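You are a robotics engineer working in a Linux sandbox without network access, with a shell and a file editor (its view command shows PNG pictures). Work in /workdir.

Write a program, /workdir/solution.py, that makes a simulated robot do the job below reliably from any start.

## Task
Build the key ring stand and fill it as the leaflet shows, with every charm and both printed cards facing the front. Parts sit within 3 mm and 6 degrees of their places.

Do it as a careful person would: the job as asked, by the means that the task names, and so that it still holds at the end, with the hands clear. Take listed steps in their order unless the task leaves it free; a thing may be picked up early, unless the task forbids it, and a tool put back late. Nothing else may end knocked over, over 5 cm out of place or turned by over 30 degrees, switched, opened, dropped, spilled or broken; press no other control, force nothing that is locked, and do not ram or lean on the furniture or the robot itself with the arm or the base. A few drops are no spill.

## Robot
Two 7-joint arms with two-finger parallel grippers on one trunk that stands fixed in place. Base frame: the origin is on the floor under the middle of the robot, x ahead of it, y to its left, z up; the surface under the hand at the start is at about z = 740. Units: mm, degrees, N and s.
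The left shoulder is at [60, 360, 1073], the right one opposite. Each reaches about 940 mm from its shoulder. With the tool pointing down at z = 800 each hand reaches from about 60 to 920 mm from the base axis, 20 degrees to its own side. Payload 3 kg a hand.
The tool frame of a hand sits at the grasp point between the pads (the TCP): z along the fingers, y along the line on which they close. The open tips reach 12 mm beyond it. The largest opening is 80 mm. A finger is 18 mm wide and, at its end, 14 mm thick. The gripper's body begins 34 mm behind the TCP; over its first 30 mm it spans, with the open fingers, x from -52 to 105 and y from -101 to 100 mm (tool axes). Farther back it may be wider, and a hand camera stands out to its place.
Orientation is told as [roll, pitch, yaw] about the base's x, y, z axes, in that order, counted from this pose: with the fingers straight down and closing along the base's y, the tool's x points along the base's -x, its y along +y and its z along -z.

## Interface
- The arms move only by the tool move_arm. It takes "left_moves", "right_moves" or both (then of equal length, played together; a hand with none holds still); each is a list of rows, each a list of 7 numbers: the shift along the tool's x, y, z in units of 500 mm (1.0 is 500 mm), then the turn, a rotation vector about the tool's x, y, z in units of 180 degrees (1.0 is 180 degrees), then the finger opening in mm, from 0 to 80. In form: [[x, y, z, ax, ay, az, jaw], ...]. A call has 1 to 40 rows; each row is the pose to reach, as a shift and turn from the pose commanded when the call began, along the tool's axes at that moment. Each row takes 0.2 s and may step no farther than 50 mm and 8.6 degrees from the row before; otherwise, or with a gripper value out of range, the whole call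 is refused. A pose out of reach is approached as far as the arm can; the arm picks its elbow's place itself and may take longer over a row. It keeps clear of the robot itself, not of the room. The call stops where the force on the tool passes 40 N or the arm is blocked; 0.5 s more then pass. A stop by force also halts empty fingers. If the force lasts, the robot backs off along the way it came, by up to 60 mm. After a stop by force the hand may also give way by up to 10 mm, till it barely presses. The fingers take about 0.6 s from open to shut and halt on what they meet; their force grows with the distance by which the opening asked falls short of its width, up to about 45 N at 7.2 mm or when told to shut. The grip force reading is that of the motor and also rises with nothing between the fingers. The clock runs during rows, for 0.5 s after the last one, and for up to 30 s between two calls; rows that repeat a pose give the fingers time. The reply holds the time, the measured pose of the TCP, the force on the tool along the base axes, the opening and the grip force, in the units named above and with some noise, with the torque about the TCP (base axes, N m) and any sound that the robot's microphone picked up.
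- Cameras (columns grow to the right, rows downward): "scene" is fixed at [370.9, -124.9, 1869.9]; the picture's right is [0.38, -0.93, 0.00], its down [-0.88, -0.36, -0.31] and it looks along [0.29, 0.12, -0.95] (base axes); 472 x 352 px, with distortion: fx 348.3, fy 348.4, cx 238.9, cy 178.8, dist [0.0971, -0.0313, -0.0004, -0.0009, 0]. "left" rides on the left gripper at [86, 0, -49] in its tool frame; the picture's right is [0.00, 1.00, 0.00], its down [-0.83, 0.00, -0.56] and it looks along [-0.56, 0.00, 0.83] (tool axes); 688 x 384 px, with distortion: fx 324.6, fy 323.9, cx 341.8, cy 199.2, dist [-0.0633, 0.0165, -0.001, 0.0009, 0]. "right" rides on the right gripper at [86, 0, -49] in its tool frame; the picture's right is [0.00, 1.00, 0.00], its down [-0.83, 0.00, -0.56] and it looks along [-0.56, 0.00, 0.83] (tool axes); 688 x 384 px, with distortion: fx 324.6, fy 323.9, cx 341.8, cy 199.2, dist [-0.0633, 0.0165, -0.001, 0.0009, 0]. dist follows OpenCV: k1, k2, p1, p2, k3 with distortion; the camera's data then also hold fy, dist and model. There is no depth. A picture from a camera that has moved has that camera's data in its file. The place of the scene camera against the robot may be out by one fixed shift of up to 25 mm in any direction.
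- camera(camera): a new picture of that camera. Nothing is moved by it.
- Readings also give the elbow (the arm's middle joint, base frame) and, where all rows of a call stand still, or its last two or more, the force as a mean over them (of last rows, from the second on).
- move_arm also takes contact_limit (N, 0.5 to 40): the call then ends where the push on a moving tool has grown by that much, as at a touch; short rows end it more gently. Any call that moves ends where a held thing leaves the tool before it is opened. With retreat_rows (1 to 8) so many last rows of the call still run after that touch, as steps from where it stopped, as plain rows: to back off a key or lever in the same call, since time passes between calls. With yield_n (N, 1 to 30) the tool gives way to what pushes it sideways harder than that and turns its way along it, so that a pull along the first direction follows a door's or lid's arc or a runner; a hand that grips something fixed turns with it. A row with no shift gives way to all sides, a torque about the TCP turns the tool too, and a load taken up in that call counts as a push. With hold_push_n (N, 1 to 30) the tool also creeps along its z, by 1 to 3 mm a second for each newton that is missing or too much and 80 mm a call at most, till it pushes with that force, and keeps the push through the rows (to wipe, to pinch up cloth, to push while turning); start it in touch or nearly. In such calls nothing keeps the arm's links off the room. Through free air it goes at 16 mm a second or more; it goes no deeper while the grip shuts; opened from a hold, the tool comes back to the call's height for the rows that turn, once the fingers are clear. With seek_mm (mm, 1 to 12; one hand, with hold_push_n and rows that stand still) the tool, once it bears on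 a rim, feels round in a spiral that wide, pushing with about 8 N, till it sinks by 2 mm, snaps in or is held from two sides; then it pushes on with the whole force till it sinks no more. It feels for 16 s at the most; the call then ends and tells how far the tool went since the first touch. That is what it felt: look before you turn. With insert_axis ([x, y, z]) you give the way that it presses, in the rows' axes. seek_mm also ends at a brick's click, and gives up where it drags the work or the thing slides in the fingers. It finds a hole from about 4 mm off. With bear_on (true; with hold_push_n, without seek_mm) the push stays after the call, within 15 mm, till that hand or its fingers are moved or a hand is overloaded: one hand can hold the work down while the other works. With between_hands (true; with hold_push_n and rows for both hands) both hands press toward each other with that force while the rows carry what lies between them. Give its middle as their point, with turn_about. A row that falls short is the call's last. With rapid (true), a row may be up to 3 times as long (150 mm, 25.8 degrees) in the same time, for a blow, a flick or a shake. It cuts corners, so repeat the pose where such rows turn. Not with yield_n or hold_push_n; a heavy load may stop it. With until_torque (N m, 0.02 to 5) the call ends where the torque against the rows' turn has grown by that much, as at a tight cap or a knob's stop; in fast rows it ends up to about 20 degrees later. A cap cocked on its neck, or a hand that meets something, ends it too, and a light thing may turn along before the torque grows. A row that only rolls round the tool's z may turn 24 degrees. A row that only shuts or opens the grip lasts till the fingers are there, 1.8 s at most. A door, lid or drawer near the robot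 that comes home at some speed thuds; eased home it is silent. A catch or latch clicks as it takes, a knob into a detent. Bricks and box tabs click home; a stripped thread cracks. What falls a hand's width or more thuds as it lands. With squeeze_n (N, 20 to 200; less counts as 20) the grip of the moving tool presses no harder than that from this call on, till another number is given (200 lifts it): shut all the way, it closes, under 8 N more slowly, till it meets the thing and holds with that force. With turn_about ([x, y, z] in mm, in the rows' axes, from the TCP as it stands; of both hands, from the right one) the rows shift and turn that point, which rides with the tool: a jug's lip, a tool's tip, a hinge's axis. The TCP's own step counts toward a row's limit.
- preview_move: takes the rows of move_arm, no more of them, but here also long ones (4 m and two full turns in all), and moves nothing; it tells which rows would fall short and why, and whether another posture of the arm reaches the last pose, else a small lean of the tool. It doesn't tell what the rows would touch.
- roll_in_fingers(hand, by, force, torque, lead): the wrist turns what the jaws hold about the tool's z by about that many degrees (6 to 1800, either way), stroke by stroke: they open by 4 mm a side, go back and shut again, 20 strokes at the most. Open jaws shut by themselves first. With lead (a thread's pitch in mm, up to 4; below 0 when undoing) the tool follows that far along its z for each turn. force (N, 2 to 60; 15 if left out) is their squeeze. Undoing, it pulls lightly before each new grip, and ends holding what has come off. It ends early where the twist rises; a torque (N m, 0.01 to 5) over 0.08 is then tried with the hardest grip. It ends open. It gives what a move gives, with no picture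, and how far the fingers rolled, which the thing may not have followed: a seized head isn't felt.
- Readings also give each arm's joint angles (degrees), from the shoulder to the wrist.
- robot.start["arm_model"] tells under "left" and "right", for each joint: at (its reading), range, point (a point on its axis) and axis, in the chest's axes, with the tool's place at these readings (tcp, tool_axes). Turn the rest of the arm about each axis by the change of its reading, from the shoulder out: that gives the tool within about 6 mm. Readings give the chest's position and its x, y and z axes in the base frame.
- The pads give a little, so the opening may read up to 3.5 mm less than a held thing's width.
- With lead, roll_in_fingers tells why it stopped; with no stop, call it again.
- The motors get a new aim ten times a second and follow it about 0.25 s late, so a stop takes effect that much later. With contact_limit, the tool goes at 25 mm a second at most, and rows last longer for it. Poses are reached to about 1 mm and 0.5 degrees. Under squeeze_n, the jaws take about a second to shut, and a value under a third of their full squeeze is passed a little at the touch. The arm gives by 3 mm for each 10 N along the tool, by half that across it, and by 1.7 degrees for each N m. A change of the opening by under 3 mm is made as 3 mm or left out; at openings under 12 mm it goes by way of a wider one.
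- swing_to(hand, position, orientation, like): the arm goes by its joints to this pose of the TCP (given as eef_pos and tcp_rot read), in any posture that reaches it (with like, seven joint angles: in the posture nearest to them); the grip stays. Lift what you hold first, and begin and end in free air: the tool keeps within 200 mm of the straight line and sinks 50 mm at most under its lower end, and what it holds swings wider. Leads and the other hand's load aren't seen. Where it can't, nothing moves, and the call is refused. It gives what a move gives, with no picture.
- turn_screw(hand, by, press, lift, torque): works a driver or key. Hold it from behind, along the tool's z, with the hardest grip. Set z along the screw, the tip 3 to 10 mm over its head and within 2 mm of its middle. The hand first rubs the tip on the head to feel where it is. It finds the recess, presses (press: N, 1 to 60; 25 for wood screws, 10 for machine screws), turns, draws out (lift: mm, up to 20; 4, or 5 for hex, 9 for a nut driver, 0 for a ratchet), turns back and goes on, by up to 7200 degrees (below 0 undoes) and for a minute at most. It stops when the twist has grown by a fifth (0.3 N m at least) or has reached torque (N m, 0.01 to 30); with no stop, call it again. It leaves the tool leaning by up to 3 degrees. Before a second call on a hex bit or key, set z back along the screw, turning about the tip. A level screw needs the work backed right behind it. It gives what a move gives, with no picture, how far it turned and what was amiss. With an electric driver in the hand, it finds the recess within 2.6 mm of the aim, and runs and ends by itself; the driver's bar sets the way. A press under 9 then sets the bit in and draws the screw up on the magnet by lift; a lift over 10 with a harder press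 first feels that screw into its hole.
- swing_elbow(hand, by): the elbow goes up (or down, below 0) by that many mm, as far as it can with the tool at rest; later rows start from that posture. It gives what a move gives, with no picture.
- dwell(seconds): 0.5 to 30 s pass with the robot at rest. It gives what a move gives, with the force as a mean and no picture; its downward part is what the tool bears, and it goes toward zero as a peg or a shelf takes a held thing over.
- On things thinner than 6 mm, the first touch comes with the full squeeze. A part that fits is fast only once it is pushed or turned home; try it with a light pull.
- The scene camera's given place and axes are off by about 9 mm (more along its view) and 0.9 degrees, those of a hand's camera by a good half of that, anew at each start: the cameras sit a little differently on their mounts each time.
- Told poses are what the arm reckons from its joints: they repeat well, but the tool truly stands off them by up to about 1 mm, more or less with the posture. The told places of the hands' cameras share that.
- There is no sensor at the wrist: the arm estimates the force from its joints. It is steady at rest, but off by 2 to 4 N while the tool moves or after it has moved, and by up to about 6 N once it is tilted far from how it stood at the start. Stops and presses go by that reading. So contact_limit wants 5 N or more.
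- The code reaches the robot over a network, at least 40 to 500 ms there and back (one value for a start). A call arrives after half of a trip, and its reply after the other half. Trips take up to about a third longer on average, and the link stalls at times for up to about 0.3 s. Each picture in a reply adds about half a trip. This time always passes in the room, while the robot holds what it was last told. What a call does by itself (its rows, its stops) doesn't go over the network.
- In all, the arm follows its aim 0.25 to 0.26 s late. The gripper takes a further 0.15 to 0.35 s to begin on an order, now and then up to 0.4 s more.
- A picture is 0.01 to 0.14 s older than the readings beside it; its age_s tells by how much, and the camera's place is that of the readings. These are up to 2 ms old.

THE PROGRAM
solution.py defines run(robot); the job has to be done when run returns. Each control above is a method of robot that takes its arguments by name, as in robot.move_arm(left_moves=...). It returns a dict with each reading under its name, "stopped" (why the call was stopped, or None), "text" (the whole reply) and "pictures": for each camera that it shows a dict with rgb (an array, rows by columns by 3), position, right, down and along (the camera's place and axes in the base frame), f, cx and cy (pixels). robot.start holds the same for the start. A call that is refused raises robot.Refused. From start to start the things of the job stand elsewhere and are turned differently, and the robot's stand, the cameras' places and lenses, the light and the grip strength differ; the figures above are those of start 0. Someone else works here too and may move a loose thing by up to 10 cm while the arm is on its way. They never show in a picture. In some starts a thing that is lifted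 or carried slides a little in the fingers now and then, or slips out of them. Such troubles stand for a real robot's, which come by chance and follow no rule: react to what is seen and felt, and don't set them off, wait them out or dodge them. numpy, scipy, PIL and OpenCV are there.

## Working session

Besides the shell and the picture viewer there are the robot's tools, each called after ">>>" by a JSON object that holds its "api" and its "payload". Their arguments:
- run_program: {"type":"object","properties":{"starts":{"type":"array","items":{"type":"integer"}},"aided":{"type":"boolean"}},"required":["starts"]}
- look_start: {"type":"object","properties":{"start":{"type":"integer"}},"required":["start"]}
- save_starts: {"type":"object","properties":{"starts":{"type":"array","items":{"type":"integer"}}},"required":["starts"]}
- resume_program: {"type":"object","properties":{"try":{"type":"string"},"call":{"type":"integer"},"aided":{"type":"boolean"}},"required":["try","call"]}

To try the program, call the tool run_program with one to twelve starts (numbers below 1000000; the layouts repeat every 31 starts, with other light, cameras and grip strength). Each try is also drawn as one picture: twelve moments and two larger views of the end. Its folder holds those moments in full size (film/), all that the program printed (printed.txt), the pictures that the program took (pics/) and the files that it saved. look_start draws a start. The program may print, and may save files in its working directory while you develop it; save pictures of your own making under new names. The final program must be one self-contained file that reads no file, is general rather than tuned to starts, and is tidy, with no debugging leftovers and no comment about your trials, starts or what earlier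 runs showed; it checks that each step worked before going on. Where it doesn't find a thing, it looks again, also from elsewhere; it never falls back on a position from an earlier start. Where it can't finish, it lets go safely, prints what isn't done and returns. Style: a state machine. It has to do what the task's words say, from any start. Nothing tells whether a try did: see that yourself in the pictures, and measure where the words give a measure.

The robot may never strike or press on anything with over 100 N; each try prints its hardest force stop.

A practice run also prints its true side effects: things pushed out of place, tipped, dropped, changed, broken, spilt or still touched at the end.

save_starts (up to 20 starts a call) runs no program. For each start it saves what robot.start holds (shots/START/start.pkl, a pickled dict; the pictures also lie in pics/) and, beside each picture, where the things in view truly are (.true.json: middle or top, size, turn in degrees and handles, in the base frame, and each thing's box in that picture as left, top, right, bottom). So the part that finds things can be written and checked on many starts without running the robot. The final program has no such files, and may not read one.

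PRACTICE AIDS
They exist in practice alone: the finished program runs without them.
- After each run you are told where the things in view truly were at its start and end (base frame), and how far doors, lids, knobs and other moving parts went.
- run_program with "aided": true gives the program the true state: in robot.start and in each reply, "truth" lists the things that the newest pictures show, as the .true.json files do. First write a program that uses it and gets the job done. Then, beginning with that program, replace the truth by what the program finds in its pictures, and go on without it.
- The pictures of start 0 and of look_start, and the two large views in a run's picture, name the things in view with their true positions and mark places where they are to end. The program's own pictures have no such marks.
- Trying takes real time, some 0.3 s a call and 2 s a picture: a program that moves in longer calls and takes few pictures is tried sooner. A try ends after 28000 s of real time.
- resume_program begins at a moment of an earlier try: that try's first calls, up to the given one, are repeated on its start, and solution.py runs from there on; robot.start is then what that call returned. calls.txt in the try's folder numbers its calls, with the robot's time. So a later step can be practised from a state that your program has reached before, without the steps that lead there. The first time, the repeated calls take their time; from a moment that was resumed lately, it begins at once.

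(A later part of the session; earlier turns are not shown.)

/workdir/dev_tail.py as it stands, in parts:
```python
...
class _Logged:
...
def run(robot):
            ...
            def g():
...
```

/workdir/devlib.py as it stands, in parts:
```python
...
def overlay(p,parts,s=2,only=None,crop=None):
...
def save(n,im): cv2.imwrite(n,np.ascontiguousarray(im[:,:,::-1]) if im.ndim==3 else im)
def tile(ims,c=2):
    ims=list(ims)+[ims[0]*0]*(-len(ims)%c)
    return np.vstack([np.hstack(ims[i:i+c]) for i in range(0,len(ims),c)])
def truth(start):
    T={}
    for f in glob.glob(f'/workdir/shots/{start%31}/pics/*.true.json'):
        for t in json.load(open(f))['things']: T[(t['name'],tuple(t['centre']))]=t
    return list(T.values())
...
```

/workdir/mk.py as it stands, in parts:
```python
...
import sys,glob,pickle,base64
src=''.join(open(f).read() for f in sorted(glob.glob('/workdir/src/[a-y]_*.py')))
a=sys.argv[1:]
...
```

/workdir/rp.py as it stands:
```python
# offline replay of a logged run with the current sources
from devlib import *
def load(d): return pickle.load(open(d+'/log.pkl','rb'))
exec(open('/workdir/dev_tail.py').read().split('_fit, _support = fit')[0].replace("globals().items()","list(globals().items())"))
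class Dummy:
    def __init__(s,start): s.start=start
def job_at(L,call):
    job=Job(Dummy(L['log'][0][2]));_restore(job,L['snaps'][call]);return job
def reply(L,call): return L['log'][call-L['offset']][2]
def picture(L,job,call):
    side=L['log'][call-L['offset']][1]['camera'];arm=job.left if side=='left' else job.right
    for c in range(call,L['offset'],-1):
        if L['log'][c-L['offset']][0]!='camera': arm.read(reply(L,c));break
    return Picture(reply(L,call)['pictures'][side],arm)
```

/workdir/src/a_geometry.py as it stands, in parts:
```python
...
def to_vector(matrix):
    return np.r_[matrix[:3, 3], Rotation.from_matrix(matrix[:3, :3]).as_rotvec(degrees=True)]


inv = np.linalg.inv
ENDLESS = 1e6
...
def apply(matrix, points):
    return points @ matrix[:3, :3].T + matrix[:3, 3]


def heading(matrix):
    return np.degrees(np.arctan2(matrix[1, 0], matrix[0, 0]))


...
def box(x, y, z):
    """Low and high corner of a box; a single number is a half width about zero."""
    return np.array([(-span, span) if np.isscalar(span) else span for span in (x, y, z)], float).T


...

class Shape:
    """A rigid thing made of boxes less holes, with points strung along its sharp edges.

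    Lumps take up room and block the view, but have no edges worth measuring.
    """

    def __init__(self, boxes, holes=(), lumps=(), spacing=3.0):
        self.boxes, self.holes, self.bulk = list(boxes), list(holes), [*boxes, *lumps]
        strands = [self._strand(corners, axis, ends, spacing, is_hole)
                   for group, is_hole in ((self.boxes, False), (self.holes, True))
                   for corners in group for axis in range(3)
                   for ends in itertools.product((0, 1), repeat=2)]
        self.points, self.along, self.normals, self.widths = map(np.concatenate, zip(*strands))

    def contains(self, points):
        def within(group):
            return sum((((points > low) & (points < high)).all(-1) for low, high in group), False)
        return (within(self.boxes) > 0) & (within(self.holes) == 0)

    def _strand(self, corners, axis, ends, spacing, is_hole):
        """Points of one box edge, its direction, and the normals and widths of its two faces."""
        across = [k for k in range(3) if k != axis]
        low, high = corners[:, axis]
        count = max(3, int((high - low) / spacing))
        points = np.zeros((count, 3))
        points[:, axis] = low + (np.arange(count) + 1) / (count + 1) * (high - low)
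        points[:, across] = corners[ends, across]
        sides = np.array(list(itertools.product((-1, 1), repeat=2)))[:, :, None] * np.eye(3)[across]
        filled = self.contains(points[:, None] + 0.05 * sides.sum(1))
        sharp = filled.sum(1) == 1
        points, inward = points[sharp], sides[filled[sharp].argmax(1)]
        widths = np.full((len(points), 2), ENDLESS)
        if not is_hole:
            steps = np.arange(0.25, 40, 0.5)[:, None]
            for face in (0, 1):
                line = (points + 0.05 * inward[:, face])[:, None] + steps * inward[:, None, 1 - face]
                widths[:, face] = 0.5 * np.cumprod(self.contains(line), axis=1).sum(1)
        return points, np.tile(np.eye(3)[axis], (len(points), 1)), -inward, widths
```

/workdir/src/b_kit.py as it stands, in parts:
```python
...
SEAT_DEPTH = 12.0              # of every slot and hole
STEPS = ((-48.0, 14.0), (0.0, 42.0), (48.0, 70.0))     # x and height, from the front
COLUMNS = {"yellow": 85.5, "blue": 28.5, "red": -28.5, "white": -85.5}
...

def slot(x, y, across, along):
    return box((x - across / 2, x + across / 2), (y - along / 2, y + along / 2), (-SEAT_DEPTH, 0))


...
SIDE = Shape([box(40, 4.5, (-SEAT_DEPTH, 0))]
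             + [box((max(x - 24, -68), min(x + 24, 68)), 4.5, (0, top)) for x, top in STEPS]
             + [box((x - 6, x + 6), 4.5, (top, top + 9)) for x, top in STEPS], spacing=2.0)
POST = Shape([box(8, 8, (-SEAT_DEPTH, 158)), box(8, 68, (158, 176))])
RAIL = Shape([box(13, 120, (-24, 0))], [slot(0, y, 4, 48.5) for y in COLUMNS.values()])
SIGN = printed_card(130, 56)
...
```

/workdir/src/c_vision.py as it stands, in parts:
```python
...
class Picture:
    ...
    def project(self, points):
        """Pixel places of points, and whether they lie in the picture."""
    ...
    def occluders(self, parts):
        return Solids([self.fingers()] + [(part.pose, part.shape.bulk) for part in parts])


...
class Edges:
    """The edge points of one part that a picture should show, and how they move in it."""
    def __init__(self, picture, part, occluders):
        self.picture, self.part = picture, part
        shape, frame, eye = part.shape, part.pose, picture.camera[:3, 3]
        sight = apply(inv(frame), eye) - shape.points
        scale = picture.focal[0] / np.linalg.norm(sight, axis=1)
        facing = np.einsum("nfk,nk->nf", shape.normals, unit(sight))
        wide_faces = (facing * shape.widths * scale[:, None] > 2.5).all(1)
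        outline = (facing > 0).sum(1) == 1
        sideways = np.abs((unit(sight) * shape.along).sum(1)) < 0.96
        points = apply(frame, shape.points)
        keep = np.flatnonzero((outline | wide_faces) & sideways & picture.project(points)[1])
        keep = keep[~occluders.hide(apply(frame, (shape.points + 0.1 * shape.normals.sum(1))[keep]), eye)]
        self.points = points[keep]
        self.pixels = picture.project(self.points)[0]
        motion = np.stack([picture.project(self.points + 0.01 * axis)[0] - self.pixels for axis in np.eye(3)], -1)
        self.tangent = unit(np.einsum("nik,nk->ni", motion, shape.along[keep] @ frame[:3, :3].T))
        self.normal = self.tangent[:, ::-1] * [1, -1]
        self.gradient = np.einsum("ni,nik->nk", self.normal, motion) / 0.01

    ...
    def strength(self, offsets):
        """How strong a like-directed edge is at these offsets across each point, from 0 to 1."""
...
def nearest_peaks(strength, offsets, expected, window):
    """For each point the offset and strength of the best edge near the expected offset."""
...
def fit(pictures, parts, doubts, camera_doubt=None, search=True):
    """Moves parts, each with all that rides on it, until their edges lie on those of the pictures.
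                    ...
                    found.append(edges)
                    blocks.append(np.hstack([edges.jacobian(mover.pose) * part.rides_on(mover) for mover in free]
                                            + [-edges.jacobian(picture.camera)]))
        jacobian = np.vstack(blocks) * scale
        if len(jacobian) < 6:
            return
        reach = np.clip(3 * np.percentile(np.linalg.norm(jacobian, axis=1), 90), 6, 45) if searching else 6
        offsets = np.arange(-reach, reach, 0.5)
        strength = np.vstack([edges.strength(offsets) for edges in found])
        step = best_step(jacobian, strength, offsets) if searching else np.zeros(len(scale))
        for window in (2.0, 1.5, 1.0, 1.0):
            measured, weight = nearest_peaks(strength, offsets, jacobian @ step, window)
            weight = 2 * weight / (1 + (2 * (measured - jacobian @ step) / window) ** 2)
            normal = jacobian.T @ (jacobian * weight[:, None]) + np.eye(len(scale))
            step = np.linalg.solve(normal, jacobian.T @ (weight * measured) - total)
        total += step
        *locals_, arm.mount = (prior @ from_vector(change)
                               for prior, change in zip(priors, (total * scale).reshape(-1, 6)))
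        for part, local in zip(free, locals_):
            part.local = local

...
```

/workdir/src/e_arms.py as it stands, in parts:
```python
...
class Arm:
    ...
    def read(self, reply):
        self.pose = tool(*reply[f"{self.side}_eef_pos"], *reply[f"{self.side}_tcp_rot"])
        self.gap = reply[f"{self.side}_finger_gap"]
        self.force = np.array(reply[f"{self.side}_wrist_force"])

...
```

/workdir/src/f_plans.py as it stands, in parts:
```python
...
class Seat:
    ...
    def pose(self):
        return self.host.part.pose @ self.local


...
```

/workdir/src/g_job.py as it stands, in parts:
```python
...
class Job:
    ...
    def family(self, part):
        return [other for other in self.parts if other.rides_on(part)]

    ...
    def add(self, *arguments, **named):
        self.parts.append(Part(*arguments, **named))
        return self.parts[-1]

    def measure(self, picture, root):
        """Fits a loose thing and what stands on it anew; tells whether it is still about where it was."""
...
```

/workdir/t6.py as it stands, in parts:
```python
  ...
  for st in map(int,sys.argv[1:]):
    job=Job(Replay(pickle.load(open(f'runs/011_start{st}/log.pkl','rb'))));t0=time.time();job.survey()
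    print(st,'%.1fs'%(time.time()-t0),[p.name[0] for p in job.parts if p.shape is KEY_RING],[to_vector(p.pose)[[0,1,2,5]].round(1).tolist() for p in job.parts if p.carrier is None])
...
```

```bash
cd /workdir && sed -n '22,125p' runs/013_start0/printed.txt | cut -c1-110; python - <<'E'
from rp import *
L=load('runs/013_start0');job=job_at(L,90)
p=picture(L,job,93);r=[q for q in job.parts if q.shape is RAIL]
A=overlay(p,job.parts,only=r)
for q in r[:2]: job.measure(p,q)
save('v/a.png',tile([A,overlay(p,job.parts,only=r)],1))
print(to_vector(inv(pose(86,0,-49,-34.22,0,90))@job.right.mount))
E
```

```text
    #21 24s move lr n11 [ 689.9  150.4 1009.8] F [-2.3  0.6  0.9] gap 14.4 0.0 
    #22 25s dwel r n0 [ 690.3 -199.7 1010.1] F [-0.7 -0.2  0.1] gap 14.0 0.1 
    #23 cam left
    #24 27s dwel r n0 [ 690.3 -199.7 1010.1] F [-0.7 -0.2  0.2] gap 14.0 0.0 
    #25 cam right
  [choose]
PLAN @25 right side -> left side [-2.  0. 40.  0.  0.]
  [take]
    #26 39s move l n21 [ 439.8  379.9 1060.6] F [-1.3 -0.3  0.5] gap 14.4 0.1 
    #27 44s move r n22 [ 793.2 -229.3  839.2] F [-0.9 -0.4  0.1] gap 24.0 0.0 
    #28 45s dwel r n0 [ 793.2 -229.3  839.6] F [-0.6 -0.3  0.4] gap 24.0 0.0 
    #29 cam right
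      fit parts holder [-0.44  0.09  0.89 -0.   -0.04 -0.03]
      support parts holder 0.83
      fit side [ 0.45 -0.   -0.97 -0.01 -0.84  0.  ]
      support side 0.98
    #30 47s move r n5 [ 792.8 -229.7  808.7] F [-0.9 -0.6  0.5] gap 24.0 0.1 
    #31 48s move r n1 [ 792.8 -229.6  808.6] F [ 0.1 -1.6  0.1] gap 8.4 45.3 
    #32 50s move r n4 [ 792.9 -229.7  831. ] F [-0.8 -1.5 -1.1] gap 8.4 45.1 
  [set_in]
    #33 56s move r n25 [ 699.6 -106.5  830.8] F [ 0.8 -0.4  0.1] gap 8.4 45.0 
    #34 57s dwel r n0 [ 699.6 -106.4  831. ] F [ 0.6 -0.3  0.7] gap 8.4 44.8 
    #35 cam right
      fit base [-0.61  0.22  0.48 -0.06 -0.24 -0.07]
      support base 0.94
      fit grasp [-0.   -0.03  0.45  0.1  -0.55  0.07]
    #36 58s move r n1 [ 699.9 -106.9  824.4] F [-1.1 -0.2 -1.7] gap 8.4 44.4 
    #37 60s move r n5 [ 700.5 -106.8  818.4] F [-3.7 -2.2  3.6] gap 8.4 44.9 
    #38 62s move r n5 [ 699.5 -105.9  817.3] F [-11.2  -3.6  19. ] gap 8.4 45.0 
    #39 63s move r n3 [ 698.5 -105.3  815.5] F [-17.3  -3.8  23.8] gap 8.4 44.6 
    #40 64s move r n4 [ 701.2 -106.4  807.8] F [-5.4 -2.6 18.9] gap 8.4 45.3 
    #41 66s move r n3 [ 700.5 -107.2  807.8] F [0.1 0.2 0. ] gap 8.4 45.5 
    #42 67s move r n1 [ 700.5 -107.2  807.8] F [-0.1 -0.3 -0.3] gap 24.4 0.0 
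    #43 68s move r n3 [ 700.  -106.8  837.7] F [-1.2 -0.7 -0.4] gap 24.4 0.0 
  [check]
    #44 69s dwel r n0 [ 700.1 -106.7  837.7] F [-1.1 -0.6 -0.5] gap 24.4 0.1 
    #45 cam right
      fit base [-0.29 -0.19  0.46 -0.02 -0.3   0.05]
      support base 0.86
      fit side [ 1.15  0.04 -0.69  0.05 -1.05 -0.02]
      support side 0.89
left side is in
  [choose]
PLAN @45 right side -> drag [-2.  0. 40.  0.  0.]
  [take]
    #46 72s move r n1 [ 701.1 -106.1  840.1] F [-1.4 -0.3  0. ] gap 24.4 0.2 
    #47 73s dwel r n0 [ 701.3 -106.6  839.6] F [-1.3 -0.6 -0.7] gap 24.4 0.0 
    #48 cam right
      fit base [ 0.18  0.1   0.64 -0.06 -0.3   0.  ]
      support base 0.9
      fit side [ 0.37  0.11 -0.46  0.13 -0.12  0.04]
      support side 0.89
    #49 75s move r n5 [ 700.2 -106.8  809.3] F [-0.3 -1.   0.8] gap 24.4 0.0 
    #50 76s move r n1 [ 700.2 -106.9  809.3] F [-0.2 -1.   0.9] gap 8.4 45.2 
  [drag]
    #51 85s move r n40 [653.1  48.2 809.4] F [-3.7 -1.9  4.1] gap 8.6 45.1 
    #52 87s move r n10 [660.3  77.8 809.2] F [ 3.7 -4.5  2.6] gap 8.4 45.3 
    #53 89s move r n1 [660.3  77.5 809. ] F [ 0.1 -1.6  0.2] gap 23.6 0.1 
    #54 90s move r n3 [658.1  80.9 839. ] F [-1.6 -1.4  0.4] gap 23.6 0.0 
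    #55 91s dwel r n0 [658.   80.8 838.7] F [-1.4 -1.2  0.5] gap 23.6 0.0 
    #56 cam right
      fit base [ 5.2  -2.38  0.41  0.02 -0.34  1.56]
      support base 0.83
  [choose]
PLAN @56 right post -> post [  0. -25. 168.   0.  90.]
  [take]
    #57 96s move r n18 [ 769.9 -380.1  968.1] F [-1.  -0.8  1. ] gap 29.6 0.1 
    #58 97s dwel r n0 [ 769.9 -380.1  967.8] F [-1.2 -0.7  0.7] gap 29.6 0.0 
    #59 cam right
      fit parts holder [ 0.11 -0.15  0.75 -0.02 -0.05  0.07]
      support parts holder 0.86
      fit post [-0.04  0.06  0.4  -0.04  0.01 -0.04]
      support post 0.95
    #60 99s move r n5 [ 770.3 -379.9  938.3] F [-1.5 -1.1  0.8] gap 29.6 0.1 
    #61 101s move r n1 [ 770.3 -380.   938.4] F [-1.4 -1.1  0.8] gap 15.6 45.0 
    #62 102s move r n4 [ 770.3 -380.2  960.4] F [-0.4 -1.1 -0.6] gap 15.6 44.7 
  [set_in]
    #63 107s move r n19 [746.8 -29.1 960.9] F [-1.3 -0.3  0.5] gap 15.6 45.4 
    #64 108s dwel r n0 [746.8 -29.1 960.6] F [-1.4 -0.2  0.1] gap 15.6 44.7 
    #65 cam right
      fit base [ 0.16 -0.72  0.85 -0.01  0.14  0.15]
      support base 0.88
      fit grasp [ 0.18 -0.   -0.5   0.1  -0.13  0.06]
    #66 109s move r n3 [748.2 -29.1 952.2] F [-0.4 -0.6  1. ] gap 15.6 45.1 
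    #67 111s move r n5 [748.3 -29.4 943.9] F [-0.7 -0.5 -0.8] gap 15.6 44.9 
    #68 113s move r n5 [748.6 -29.6 936.3] F [-1.2 -1.1  3.2] gap 15.6 44.6 
    #69 114s move r n1 [748.5 -29.5 936.3] F [-0.8 -0.9  1.8] gap 15.6 45.2 
    #70 115s move r n1 [748.5 -29.5 936.2] F [-0.9 -0.8  1.4] gap 29.6 0.1 
    #71 116s move r n3 [748.3 -29.5 966.6] F [-1.4 -0.4 -0.4] gap 29.6 0.1 
  [check]
    #72 117s dwel r n0 [748.2 -29.6 966.3] F [-1.4 -0.5 -0.4] gap 29.6 0.1 
    #73 cam right
      fit base [ 0.04  0.13  0.54  0.18  0.14 -0.03]
      support base 0.87
      fit post [ 0.65  0.25 -0.69  0.01 -0.26  0.18]
      support post 0.83
post is in
  [choose]
PLAN @73 right side -> right side [-2.  0. 40.  0.  0.]
  [take]
    #74 122s move r n19 [ 793.3 -300.5  839.3] F [-0.9 -1.   0.2] gap 23.6 0.2 
    #75 124s dwel r n0 [ 793.3 -300.4  839.8] F [-1.  -0.8  0.1] gap 23.6 0.2 
    #76 cam right
      fit parts holder [-0.25  0.14  0.68 -0.02 -0.05 -0.07]
[-0.23 -1.51 -6.93 -0.39 -0.33 -0.14]
```

View /workdir/v/a.png

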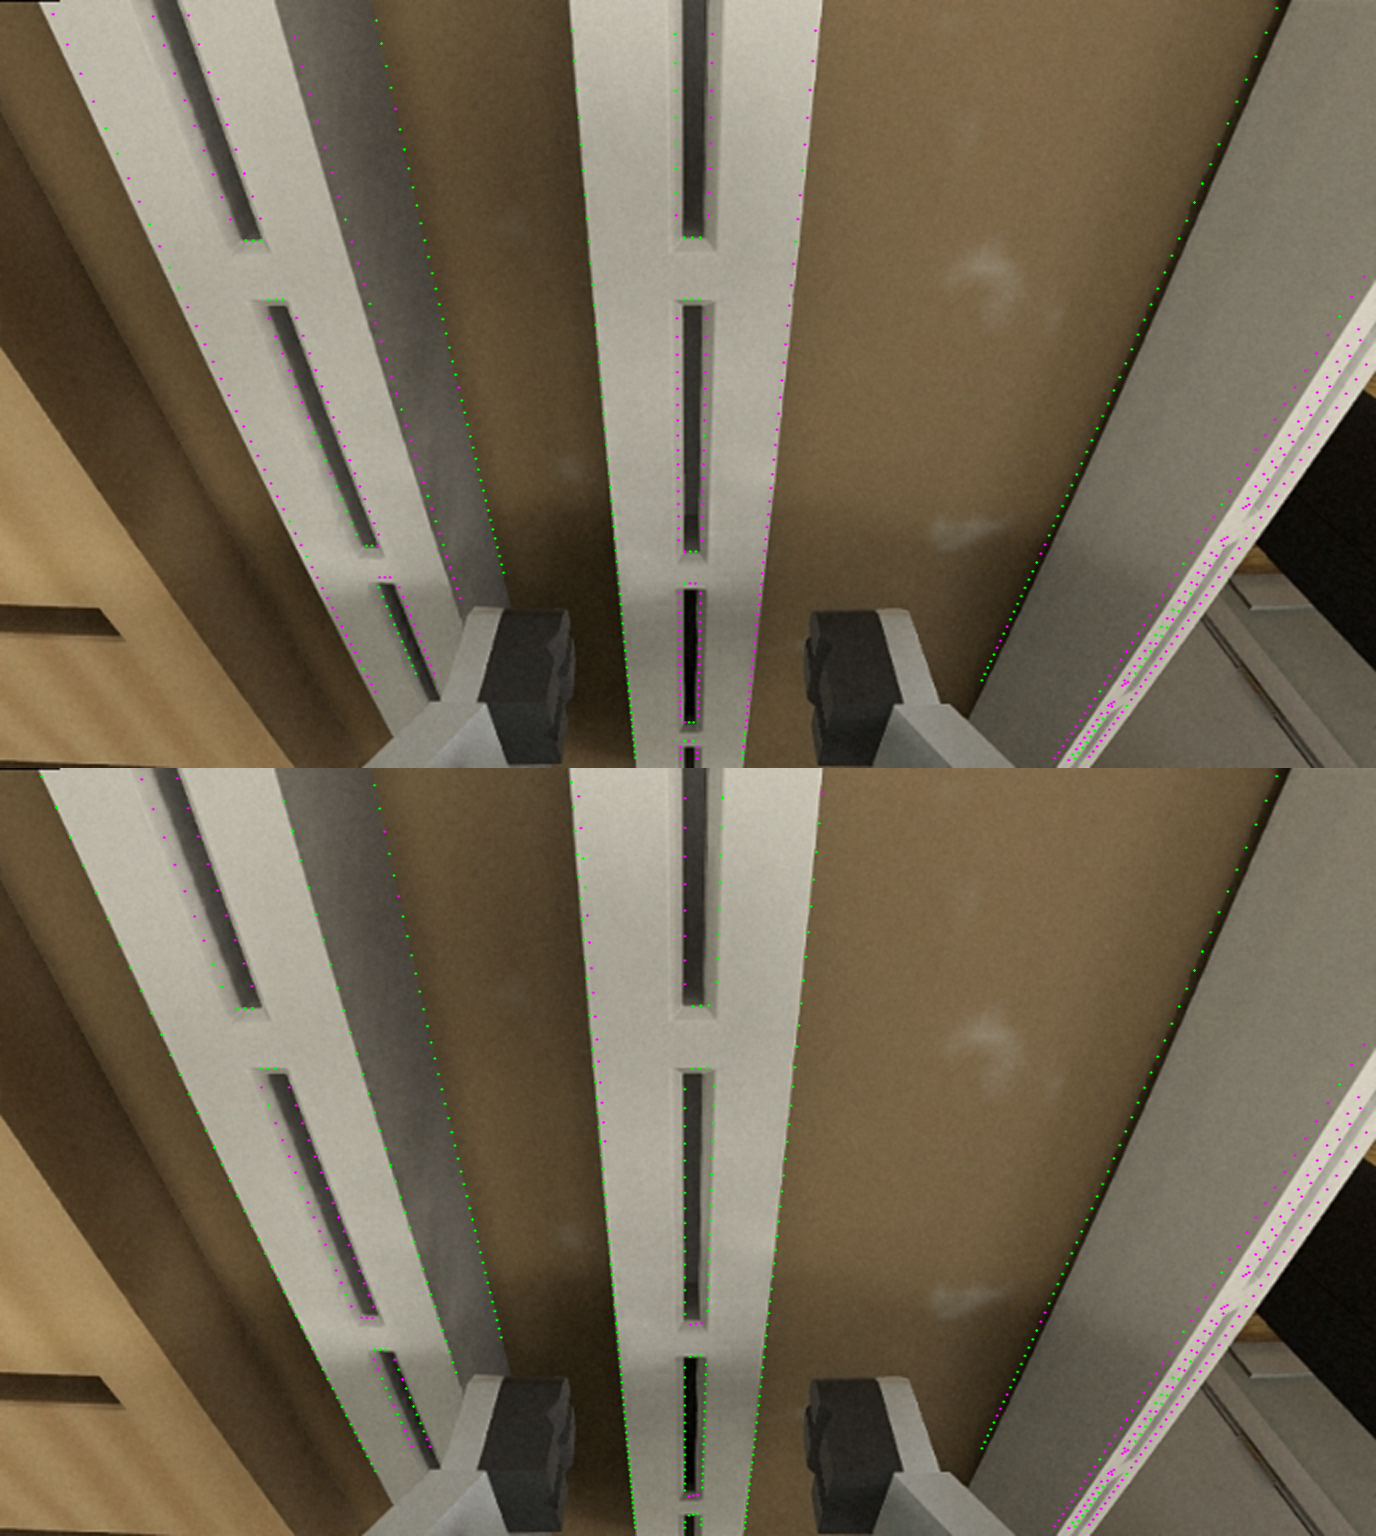

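```bash
cd /workdir && python - <<'E'
from devlib import *
seen=set()
for k in range(31):
  for t in truth(k):
    key=(t['name'],tuple(t['size']))
    if key not in seen and (k<2 or t['name'] not in [s[0] for s in seen]): seen.add(key);print({a:b for a,b in t.items() if a!='box'})
E
sed -n '125,145p' runs/013_start0/printed.txt | cut -c1-110; python - <<'E'
from rp import *
L=load('runs/013_start0');job=job_at(L,90)
p=picture(L,job,105);im=[cv2.resize(p.rgb.astype(np.uint8),None,fx=2,fy=2,interpolation=cv2.INTER_CUBIC)]
r=[q for q in job.parts if q.shape is RAIL][0];job.measure(p,job.base)
im.append(overlay(p,job.parts,only=job.family(job.base)))
save('v/a.png',tile(im,1))
E
```

```text
{'name': 'key ring stand base', 'centre': [711.0, -22.0, 759.0], 'size': [250.0, 204.0, 20.0], 'yaw': 81.0, 'tilt': 0, 'foot_top_z': [749.0, 769.0]}
{'name': 'stepped side', 'centre': [795.0, -230.0, 802.0], 'size': [9.0, 136.0, 91.0], 'yaw': -90.0, 'tilt': 0, 'foot_top_z': [757.0, 848.0]}
{'name': 'slotted rail', 'centre': [533.0, -331.0, 757.0], 'size': [240.0, 26.0, 24.0], 'yaw': 90.0, 'tilt': 27, 'foot_top_z': [740.0, 773.0]}
{'name': 'carded pig key ring', 'centre': [659.0, 238.0, 791.0], 'size': [46.0, 11.0, 66.0], 'yaw': -90.0, 'tilt': 3, 'foot_top_z': [757.0, 824.0]}
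{'name': 'carded bear key ring', 'centre': [584.0, 174.0, 791.0], 'size': [46.0, 11.0, 66.0], 'yaw': -90.0, 'tilt': 3, 'foot_top_z': [757.0, 824.0]}
{'name': 'carded cat key ring', 'centre': [584.0, 366.0, 791.0], 'size': [46.0, 11.0, 66.0], 'yaw': -90.0, 'tilt': 3, 'foot_top_z': [757.0, 824.0]}
{'name': 'carded frog key ring', 'centre': [659.0, 302.0, 791.0], 'size': [46.0, 11.0, 66.0], 'yaw': -90.0, 'tilt': 3, 'foot_top_z': [757.0, 824.0]}
      fit parts holder [-0.25  0.14  0.68 -0.02 -0.05 -0.07]
      support parts holder 0.89
      fit side [ 0.41  0.   -1.02 -0.01 -0.75 -0.02]
      support side 0.97
    #77 126s move r n5 [ 792.7 -299.6  809.2] F [-0.9 -0.2  0.8] gap 23.6 0.0 
    #78 127s move r n1 [ 792.8 -299.6  809.2] F [-1.  -0.1  0.7] gap 8.4 45.2 
    #79 128s move r n4 [ 792.6 -299.7  830.6] F [-0.8 -0.2 -0.9] gap 8.4 45.1 
  [set_in]
    #80 132s move r n15 [666.2 -92.5 832.5] F [-0.7 -0.9  0.6] gap 8.4 44.6 
    #81 134s dwel r n0 [666.3 -92.8 832.2] F [-0.7 -1.1  0.4] gap 8.4 45.0 
    #82 cam right
      fit base [-0.94  0.18  0.52  0.12 -0.28  0.08]
      support base 0.88
      fit grasp [-0.69 -0.03  0.29  0.08 -0.42 -0.04]
    #83 135s move r n1 [664.8 -92.4 824.7] F [-1.5 -1.4  0.2] gap 8.4 44.9 
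    #84 136s move r n5 [664.6 -93.  819.1] F [0.4 0.5 3.4] gap 8.4 44.9 
    #85 138s move r n5 [665.1 -92.7 809.4] F [ 0.2 -0.8  4.3] gap 8.4 45.1 
    #86 139s move r n1 [665.1 -92.9 809.5] F [2.3 0.3 1. ] gap 8.4 45.0 
    #87 140s move r n1 [664.2 -93.1 809.6] F [-0.5 -0.6  1.1] gap 24.4 0.1 
    #88 141s move r n3 [664.  -93.3 839.5] F [-0.5 -0.9 -0.2] gap 24.4 0.1 
  [check]
```

View /workdir/v/a.png

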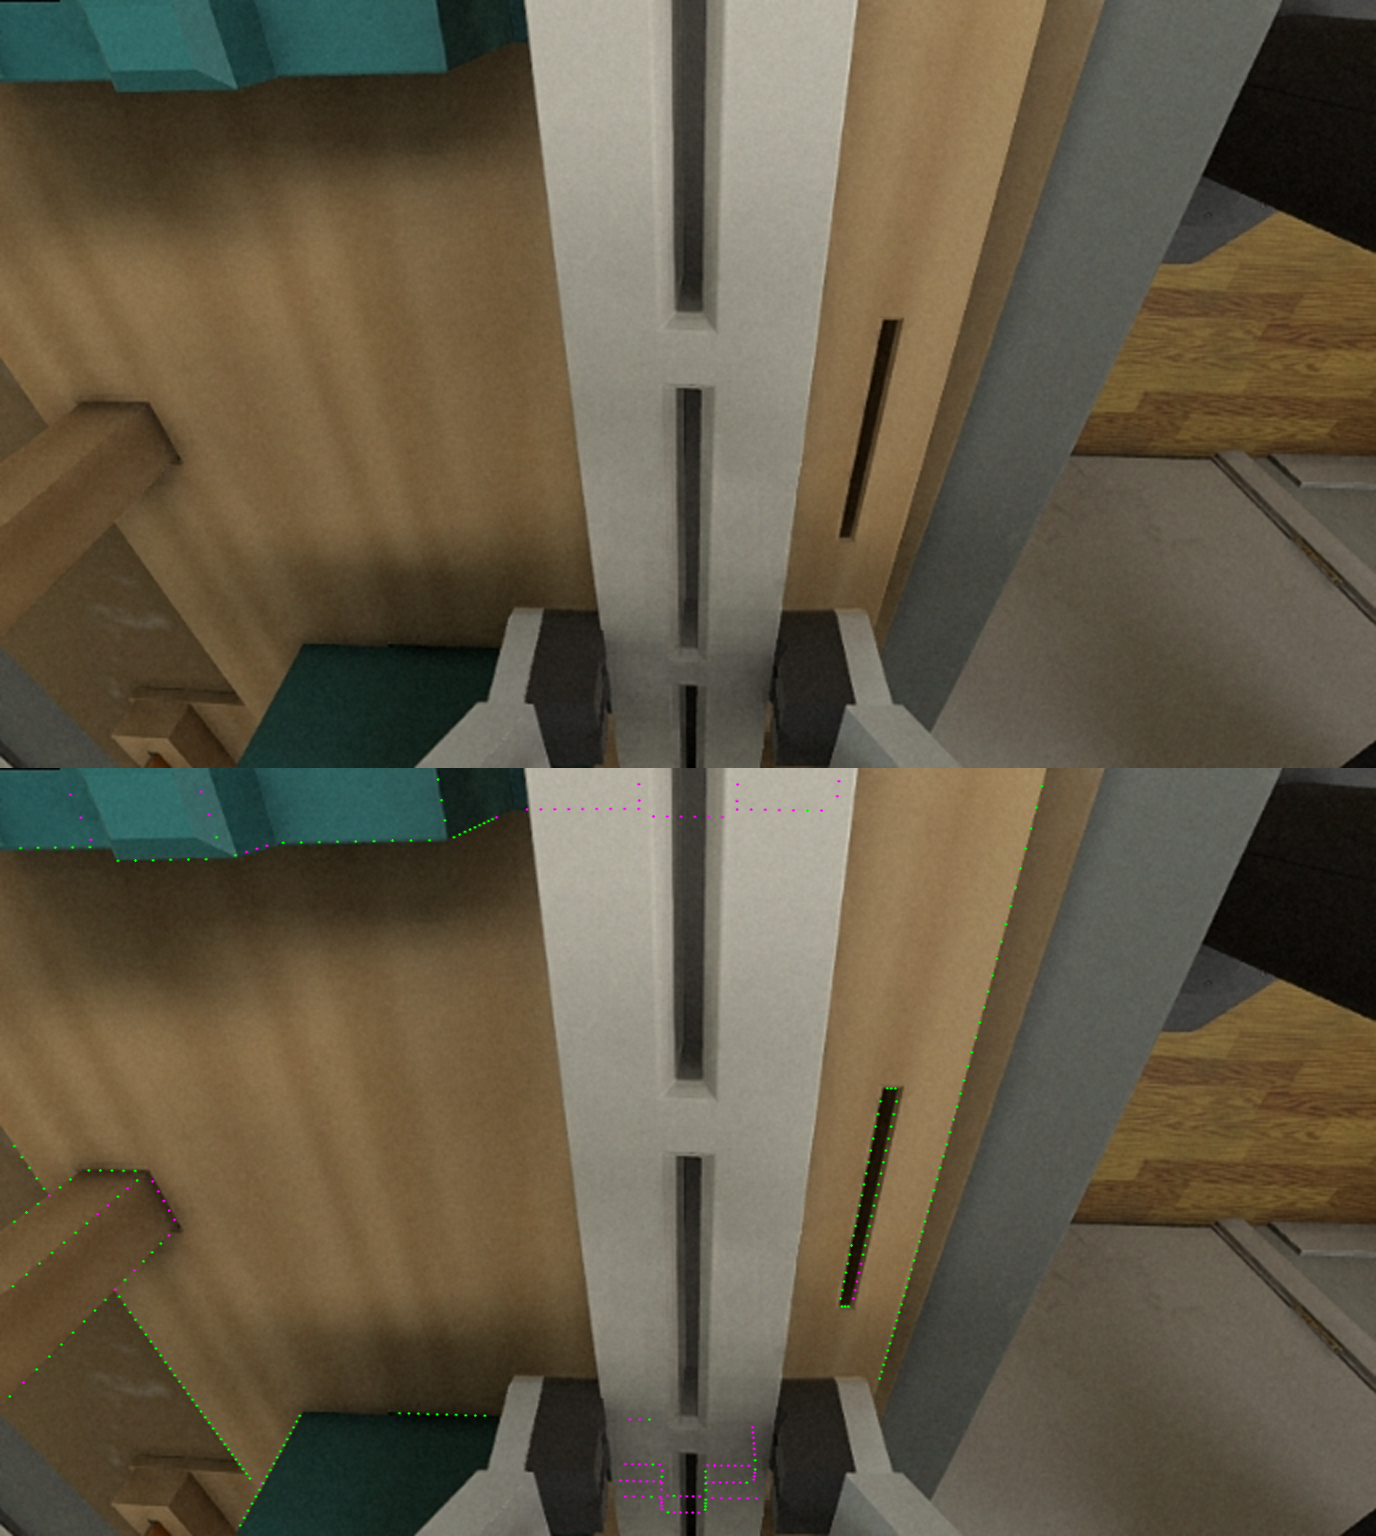

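```bash
cd /workdir && python - <<'E'
from rp import *
L=load('runs/013_start0')
def zoom(p,parts,pt,w=40,s=8,only=None):
    c=p.project(np.array([pt]))[0][0];c=np.clip(c,[w,w],[688-w,384-w]).round()
    return overlay(p,parts,s,only,(c[0]-w,c[1]-w,c[0]+w,c[1]+w))
ims=[]
job=job_at(L,25);p=picture(L,job,29);sides=[q for q in job.parts if q.shape is SIDE];job.measure(p,sides[0].root)
for q in sides:
    for x,top in STEPS: ims.append(zoom(p,job.parts,apply(q.pose,np.array([x,0,top+4.])),30,7))
job=job_at(L,90)
p=picture(L,job,90);job.measure(p,job.base);sides=[q for q in job.parts if q.shape is SIDE]
for x,top in STEPS: ims.append(zoom(p,job.parts,apply(sides[0].pose,np.array([x,0,top+4.])),30,7))
save('v/a.png',tile(ims,3))
E
```

```text
(no output)
```

View /workdir/v/a.png

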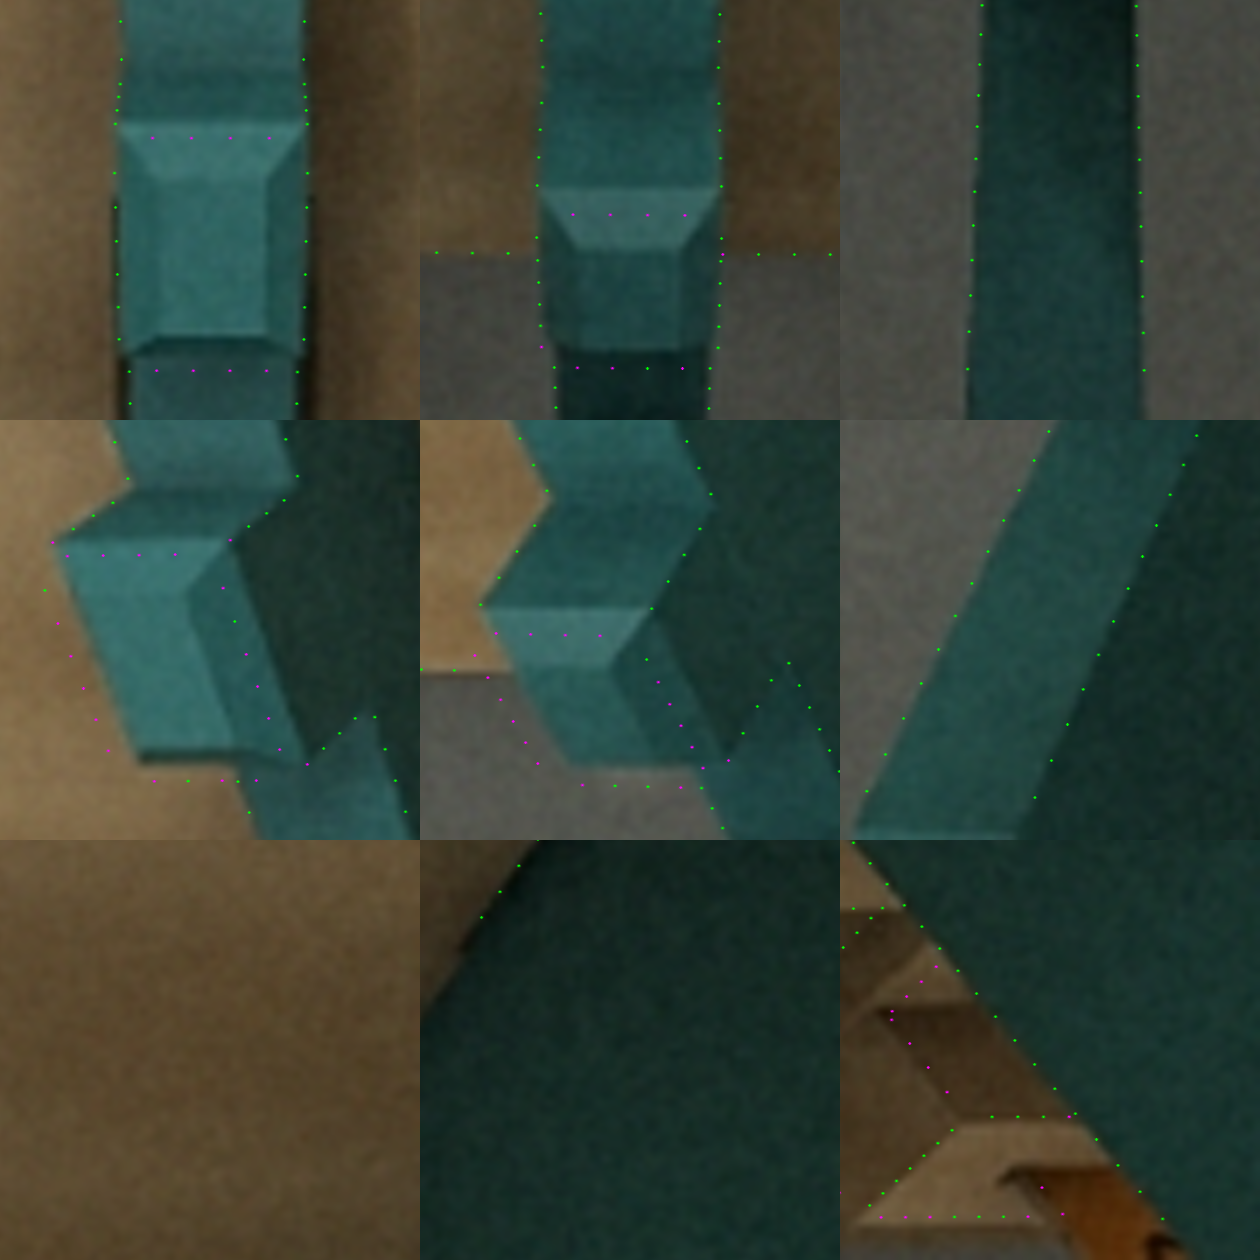

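```bash
cd /workdir && python - <<'E'
s=open('src/a_geometry.py').read()
old=s[s.index('class Shape:'):s.index('    def _strand(')]
new='''class Shape:
    """A rigid thing made of boxes less holes, with points strung along its sharp edges.

    Holes open upward at z = 0, some by way of a wider mouth. Lumps take up room and block the view.
    Neither mouths nor lumps have edges worth measuring.
    """

    def __init__(self, boxes, holes=(), mouths=(), lumps=(), spacing=3.0):
        self.boxes, self.hollows, self.bulk = list(boxes), [*holes, *mouths], [*boxes, *lumps]
        strands = [self._strand(corners, axis, ends, spacing, is_hole)
                   for group, is_hole in ((boxes, False), (holes, True))
                   for corners in group for axis in range(3)
                   for ends in itertools.product((0, 1), repeat=2)]
        self.points, self.along, self.normals, self.widths = map(np.concatenate, zip(*strands))
        self.strand = np.repeat(np.arange(len(strands)), [len(strand[0]) for strand in strands])
        self.lookouts = self.points + 0.1 * self.normals.sum(1)
        self.lookouts[self.widths[:, 0] == ENDLESS, 2] = 0.1

    def contains(self, points):
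        def within(group):
            return sum((((points > low) & (points < high)).all(-1) for low, high in group), False)
        return (within(self.boxes) > 0) & (within(self.hollows) == 0)

'''
open('src/a_geometry.py','w').write(s.replace(old,new))
s=open('src/b_kit.py').read()
s=s.replace('''def slot(x, y, across, along):
    return box((x - across / 2, x + across / 2), (y - along / 2, y + along / 2), (-SEAT_DEPTH, 0))''','''def slot(x, y, across, along, heights=(-SEAT_DEPTH, 0)):
    return box((x - across / 2, x + across / 2), (y - along / 2, y + along / 2), heights)''')
s=s.replace('''             + [box((x - 6, x + 6), 4.5, (top, top + 9)) for x, top in STEPS], spacing=2.0)''','''             + [box((x - 6, x + 6), 4.5, (top, top + 7)) for x, top in STEPS]
             + [box((x - 4, x + 4), 2.5, (top + 7, top + 9)) for x, top in STEPS], spacing=2.0)''')
s=s.replace('''RAIL = Shape([box(13, 120, (-24, 0))], [slot(0, y, 4, 48.5) for y in COLUMNS.values()])''','''RAIL = Shape([box(13, 120, (-24, 0))], [slot(0, y, 2.8, 47, (-SEAT_DEPTH, -1.5)) for y in COLUMNS.values()],
             [slot(0, y, 5.2, 50, (-1.5, 0)) for y in COLUMNS.values()])''')
open('src/b_kit.py','w').write(s)
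s=open('src/c_vision.py').read()
s=s.replace("apply(frame, (shape.points + 0.1 * shape.normals.sum(1))[keep])","apply(frame, shape.lookouts[keep])")
s=s.replace("        self.points = points[keep]\n","        self.points, self.strand = points[keep], shape.strand[keep]\n        self.trust = 2 / (1 + np.bincount(self.strand, minlength=1)[self.strand] / 8)   # one edge's points err alike\n")
s=s.replace("        strength = np.vstack([edges.strength(offsets) for edges in found])\n","        strength = np.vstack([edges.strength(offsets) for edges in found])\n        trust = np.concatenate([edges.trust for edges in found])\n")
s=s.replace("weight = 2 * weight / (1","weight = trust * weight / (1")
open('src/c_vision.py','w').write(s)
E
cat > t9.py <<'E'
from rp import *
L=load('runs/013_start0')
def resid(p,parts,part,win=1.0):
    e=Edges(p,part,p.occluders(parts));off=np.arange(-4,4.1,.5);m,w=nearest_peaks(e.strength(off),off,np.zeros(len(e.points)),win)
    loc=apply(inv(part.pose),e.points);g=e.gradient@part.pose[:3,:3]
    for k in np.unique(e.strand):
        i=(e.strand==k)&(w>.1)
        if i.sum()>=3:
            gm=g[i].mean(0);print('  ',loc[e.strand==k].mean(0).round(1),'n',i.sum(),'px %.2f'%np.median(m[i]),'w %.2f'%w[i].mean(),'mm',gm*np.median(m[i])/(gm@gm))
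if __name__=='__main__':
    job=job_at(L,90)
    r=[q for q in job.parts if q.shape is RAIL]
    for c in (93,96):
        p=picture(L,job,c)
        for q in r[:2]:
            q.local=pose(*q.local[:2,3],773,yaw=heading(q.local));b=q.local
            fit([p],job.parts,{q:[2,2,1,.3,.5,1]});print(c,to_vector(inv(b)@q.local));resid(p,job.parts,q)
E
python t9.py; python - <<'E'
from devlib import *
print([(k,t['tilt'],t['foot_top_z']) for k in range(31) for t in truth(k) if 'rail' in t['name'] and (t['tilt'] or t['foot_top_z'][0]!=749)])
E
```

```text
93 [ 0.07  0.7   0.88  0.02 -0.07 -0.05]
   [-13.  -28.1 -24. ] n 39 px -0.02 w 0.48 mm [0.01 0.   0.  ]
   [-13.  -38.5   0. ] n 34 px 0.13 w 0.87 mm [-0.03  0.   -0.02]
   [ 13.  -22.2   0. ] n 45 px 0.14 w 0.90 mm [-0.03 -0.   -0.03]
   [ 0.   5.  -1.5] n 3 px -0.04 w 0.91 mm [-0.   -0.01 -0.01]
   [-1.4 19.7 -1.5] n 9 px 0.09 w 0.88 mm [-0.03  0.   -0.02]
   [ 1.4 19.7 -1.5] n 9 px -0.31 w 0.80 mm [ 0.09 -0.    0.07]
   [ -0.  -52.   -1.5] n 3 px -1.89 w 0.87 mm [-0.   -0.46 -0.23]
   [ 0.  -5.  -1.5] n 3 px 0.49 w 0.87 mm [-0.    0.12  0.13]
   [ -1.4 -28.5  -1.5] n 15 px 0.22 w 0.90 mm [-0.05 -0.   -0.04]
   [  1.4 -28.5  -1.5] n 15 px -0.41 w 0.84 mm [0.09 0.   0.07]
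   [ -0.  -62.   -1.5] n 3 px -0.01 w 0.88 mm [ 0. -0. -0.]
   [ -1.4 -76.7  -1.5] n 9 px 0.05 w 0.90 mm [-0.01  0.   -0.01]
   [  1.4 -76.7  -1.5] n 9 px -0.40 w 0.84 mm [ 0.07 -0.    0.05]
93 [-0.17  0.78  1.06  0.21  0.    0.01]
   [-13.  -11.9  -0. ] n 52 px 0.03 w 0.87 mm [-0.01  0.    0.  ]
   [ 13.  -10.4  -0. ] n 53 px -0.04 w 0.91 mm [ 0.01 -0.    0.  ]
   [ 0.  62.  -1.5] n 3 px 0.53 w 0.90 mm [-0.    0.11  0.21]
   [ 0.   5.  -1.5] n 3 px -0.17 w 0.92 mm [ 0.   -0.04 -0.05]
   [ 0.  52.  -1.5] n 3 px 0.04 w 0.79 mm [-0.    0.01  0.01]
   [-1.4 28.5 -1.5] n 15 px -0.56 w 0.87 mm [ 0.23 -0.   -0.  ]
   [ 1.4 28.5 -1.5] n 15 px 0.25 w 0.91 mm [-0.1  0.  -0. ]
   [  0.  -52.   -1.5] n 3 px -2.04 w 0.88 mm [-0.   -0.49 -0.24]
   [ 0.  -5.  -1.5] n 3 px 0.02 w 0.84 mm [0.   0.01 0.01]
   [ -1.4 -28.5  -1.5] n 15 px -0.35 w 0.86 mm [ 0.11 -0.   -0.  ]
   [  1.4 -28.5  -1.5] n 15 px 0.26 w 0.91 mm [-0.08 -0.   -0.  ]
   [  0.  -62.   -1.5] n 3 px 0.10 w 0.87 mm [0.   0.02 0.01]
   [ -1.4 -75.2  -1.5] n 8 px -0.59 w 0.85 mm [ 0.14 -0.   -0.  ]
   [  1.4 -75.2  -1.5] n 8 px 0.22 w 0.90 mm [-0.05 -0.   -0.  ]
96 [-0.31 -0.33  0.88  0.21 -0.    0.02]
   [-13.  -11.9   0. ] n 52 px 0.02 w 0.89 mm [-0.01 -0.    0.  ]
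   [ 13.  -10.4   0. ] n 53 px -0.03 w 0.90 mm [0.01 0.   0.  ]
   [-0.  62.  -1.5] n 3 px 0.84 w 0.90 mm [0.   0.17 0.32]
   [-0.   5.  -1.5] n 3 px -0.34 w 0.91 mm [ 0.   -0.08 -0.09]
   [-0.  52.  -1.5] n 3 px 0.14 w 0.81 mm [-0.    0.03  0.05]
   [-1.4 28.5 -1.5] n 15 px -0.35 w 0.86 mm [0.14 0.   0.  ]
   [ 1.4 28.5 -1.5] n 15 px 0.55 w 0.88 mm [-0.23  0.   -0.01]
   [ -0.  -52.   -1.5] n 3 px 0.50 w 0.40 mm [0.   0.12 0.06]
   [-0.  -5.  -1.5] n 3 px 0.05 w 0.82 mm [0.   0.01 0.01]
   [ -1.4 -28.5  -1.5] n 15 px -0.05 w 0.86 mm [ 0.02 -0.    0.  ]
   [  1.4 -28.5  -1.5] n 15 px -0.05 w 0.86 mm [ 0.01 -0.    0.  ]
   [ -0.  -62.   -1.5] n 3 px 0.04 w 0.84 mm [-0.    0.01  0.  ]
   [ -1.4 -75.2  -1.5] n 8 px -0.18 w 0.85 mm [ 0.04 -0.    0.  ]
   [  1.4 -75.2  -1.5] n 8 px 1.26 w 0.85 mm [-0.29 -0.   -0.01]
96 [-0.26 -0.41  0.89  0.05 -0.05  0.04]
   [-13.  -20.7  -0. ] n 44 px -0.14 w 0.89 mm [ 0.03  0.   -0.02]
   [ 13.  -29.6 -24. ] n 35 px -0.20 w 0.30 mm [ 0.06 -0.   -0.03]
   [ 13.  -38.5  -0. ] n 34 px -0.08 w 0.90 mm [ 0.02  0.   -0.01]
   [ 0.   5.  -1.5] n 3 px -0.06 w 0.91 mm [-0.   -0.01 -0.02]
   [-1.4 18.2 -1.5] n 8 px 0.41 w 0.67 mm [-0.12  0.    0.08]
   [ 1.4 18.2 -1.5] n 8 px -0.03 w 0.91 mm [ 0.01 -0.   -0.01]
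   [  0.  -52.   -1.5] n 3 px -1.99 w 0.89 mm [ 0.   -0.47 -0.24]
   [ 0.  -5.  -1.5] n 3 px 0.41 w 0.85 mm [0.   0.09 0.1 ]
   [ -1.4 -28.5  -1.5] n 15 px 0.36 w 0.82 mm [-0.08 -0.    0.06]
   [  1.4 -28.5  -1.5] n 15 px -0.09 w 0.92 mm [ 0.02  0.   -0.01]
   [  0.  -62.   -1.5] n 3 px -0.03 w 0.87 mm [ 0.   -0.01 -0.  ]
   [ -1.4 -75.2  -1.5] n 8 px 0.33 w 0.80 mm [-0.05  0.    0.04]
   [  1.4 -75.2  -1.5] n 8 px -0.11 w 0.93 mm [ 0.02 -0.   -0.01]
[(0, 27, [740.0, 773.0]), (1, 14, [740.0, 780.0]), (5, 26, [740.0, 773.0])]
```

```bash
cd /workdir && cat > replay.py <<'E'
"""replay.py RUNDIR [grep]: feeds the logged replies to the current sources"""
import sys,glob,pickle,base64
src=''.join(open(f).read() for f in sorted(glob.glob('/workdir/src/[a-y]_*.py')))
L=pickle.load(open(sys.argv[1]+'/log.pkl','rb'))
cfg='_RESUME=%r\n'%base64.b64encode(pickle.dumps(L['resumed'])).decode() if L['resumed'] else ''
exec(compile(src+open('/workdir/dev_tail.py').read().replace('#CONFIG\n',cfg),'sol','exec'))
class Rep:
    replay=True;Refused=KeyError
    def __init__(s): s.start=L['log'][0][2];s.i=0
    def __getattr__(s,name):
        def f(**k):
            while True:
                s.i+=1
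                if s.i>=len(L['log']): raise SystemExit
                n,a,r=L['log'][s.i]
                if n==name: return r
                if name=='camera' or n!='camera': continue
                s.i-=1
                return next(r for n,a,r in L['log'][s.i::-1] if n!='camera')
        return f
job=run(Rep())
E
python replay.py runs/013_start0 | grep -v '#' | head -80
```

```text
  [survey]
  [choose]
PLAN @25 right side -> left side [-2.  0. 40.  0.  0.]
  [take]
      fit parts holder [-0.48  0.1   0.68  0.04 -0.   -0.03]
      support parts holder 0.87
      fit side [ 0.07 -0.01  0.21 -0.02 -0.25 -0.01]
      support side 0.93
  [set_in]
      fit base [-0.68  0.09  0.14 -0.02 -0.15 -0.01]
      support base 0.92
      fit grasp [-0.05 -0.06  0.45  0.1   0.44 -0.01]
  [check]
      fit base [ 0.54 -0.17  0.06 -0.   -0.09 -0.  ]
      support base 0.9
      fit side [-0.42  0.05  0.58  0.07  0.09  0.02]
      support side 0.88
left side is in
  [choose]
PLAN @46 right side -> drag [-2.  0. 40.  0.  0.]
  [take]
      fit base [ 0.1   0.12  0.25 -0.03 -0.12 -0.  ]
      support base 0.85
      fit side [-0.24  0.05  0.45  0.07  0.09  0.05]
      support side 0.88
  [drag]
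      fit base [ 4.68 -2.47  0.21  0.05 -0.13  1.45]
      support base 0.79
  [choose]
PLAN @57 right post -> post [  0. -25. 168.   0.  90.]
  [take]
      fit parts holder [ 0.27 -0.11  0.47  0.   -0.06  0.06]
      support parts holder 0.86
      fit post [-0.06  0.04  0.15 -0.02  0.01 -0.03]
      support post 0.95
  [set_in]
      fit base [ 0.7  -0.58  0.71  0.08  0.01  0.23]
      support base 0.9
      fit grasp [ 0.24 -0.06 -0.61  0.07 -0.15  0.07]
  [check]
      fit base [0.09 0.12 0.38 0.27 0.13 0.02]
      support base 0.86
      fit post [ 0.62 -0.1  -0.69 -0.23 -0.24  0.16]
      support post 0.78
post is in
  [choose]
PLAN @74 right side -> right side [-2.  0. 40.  0.  0.]
  [take]
      fit parts holder [-0.32  0.1   0.27  0.01  0.01 -0.05]
      support parts holder 0.89
      fit side [ 0.03 -0.01  0.29 -0.01 -0.16 -0.01]
      support side 0.92
  [set_in]
      fit base [-0.81  0.14  0.19  0.08 -0.13  0.04]
      support base 0.9
      fit grasp [-0.41 -0.09 -0.29  0.05  0.38 -0.02]
set_in: the right side does not go in
  [finish]
not done: right side, rail 1, rail 2, rail 3, sign, price card, yellow key ring in row 1, blue key ring in row 1, red key ring in row 1, white key ring in row 1, red key ring in row 2, red key ring in row 3, white key ring in row 3, white key ring in row 2, blue key ring in row 2, blue key ring in row 3, yellow key ring in row 3, yellow key ring in row 2
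END 142.6
```

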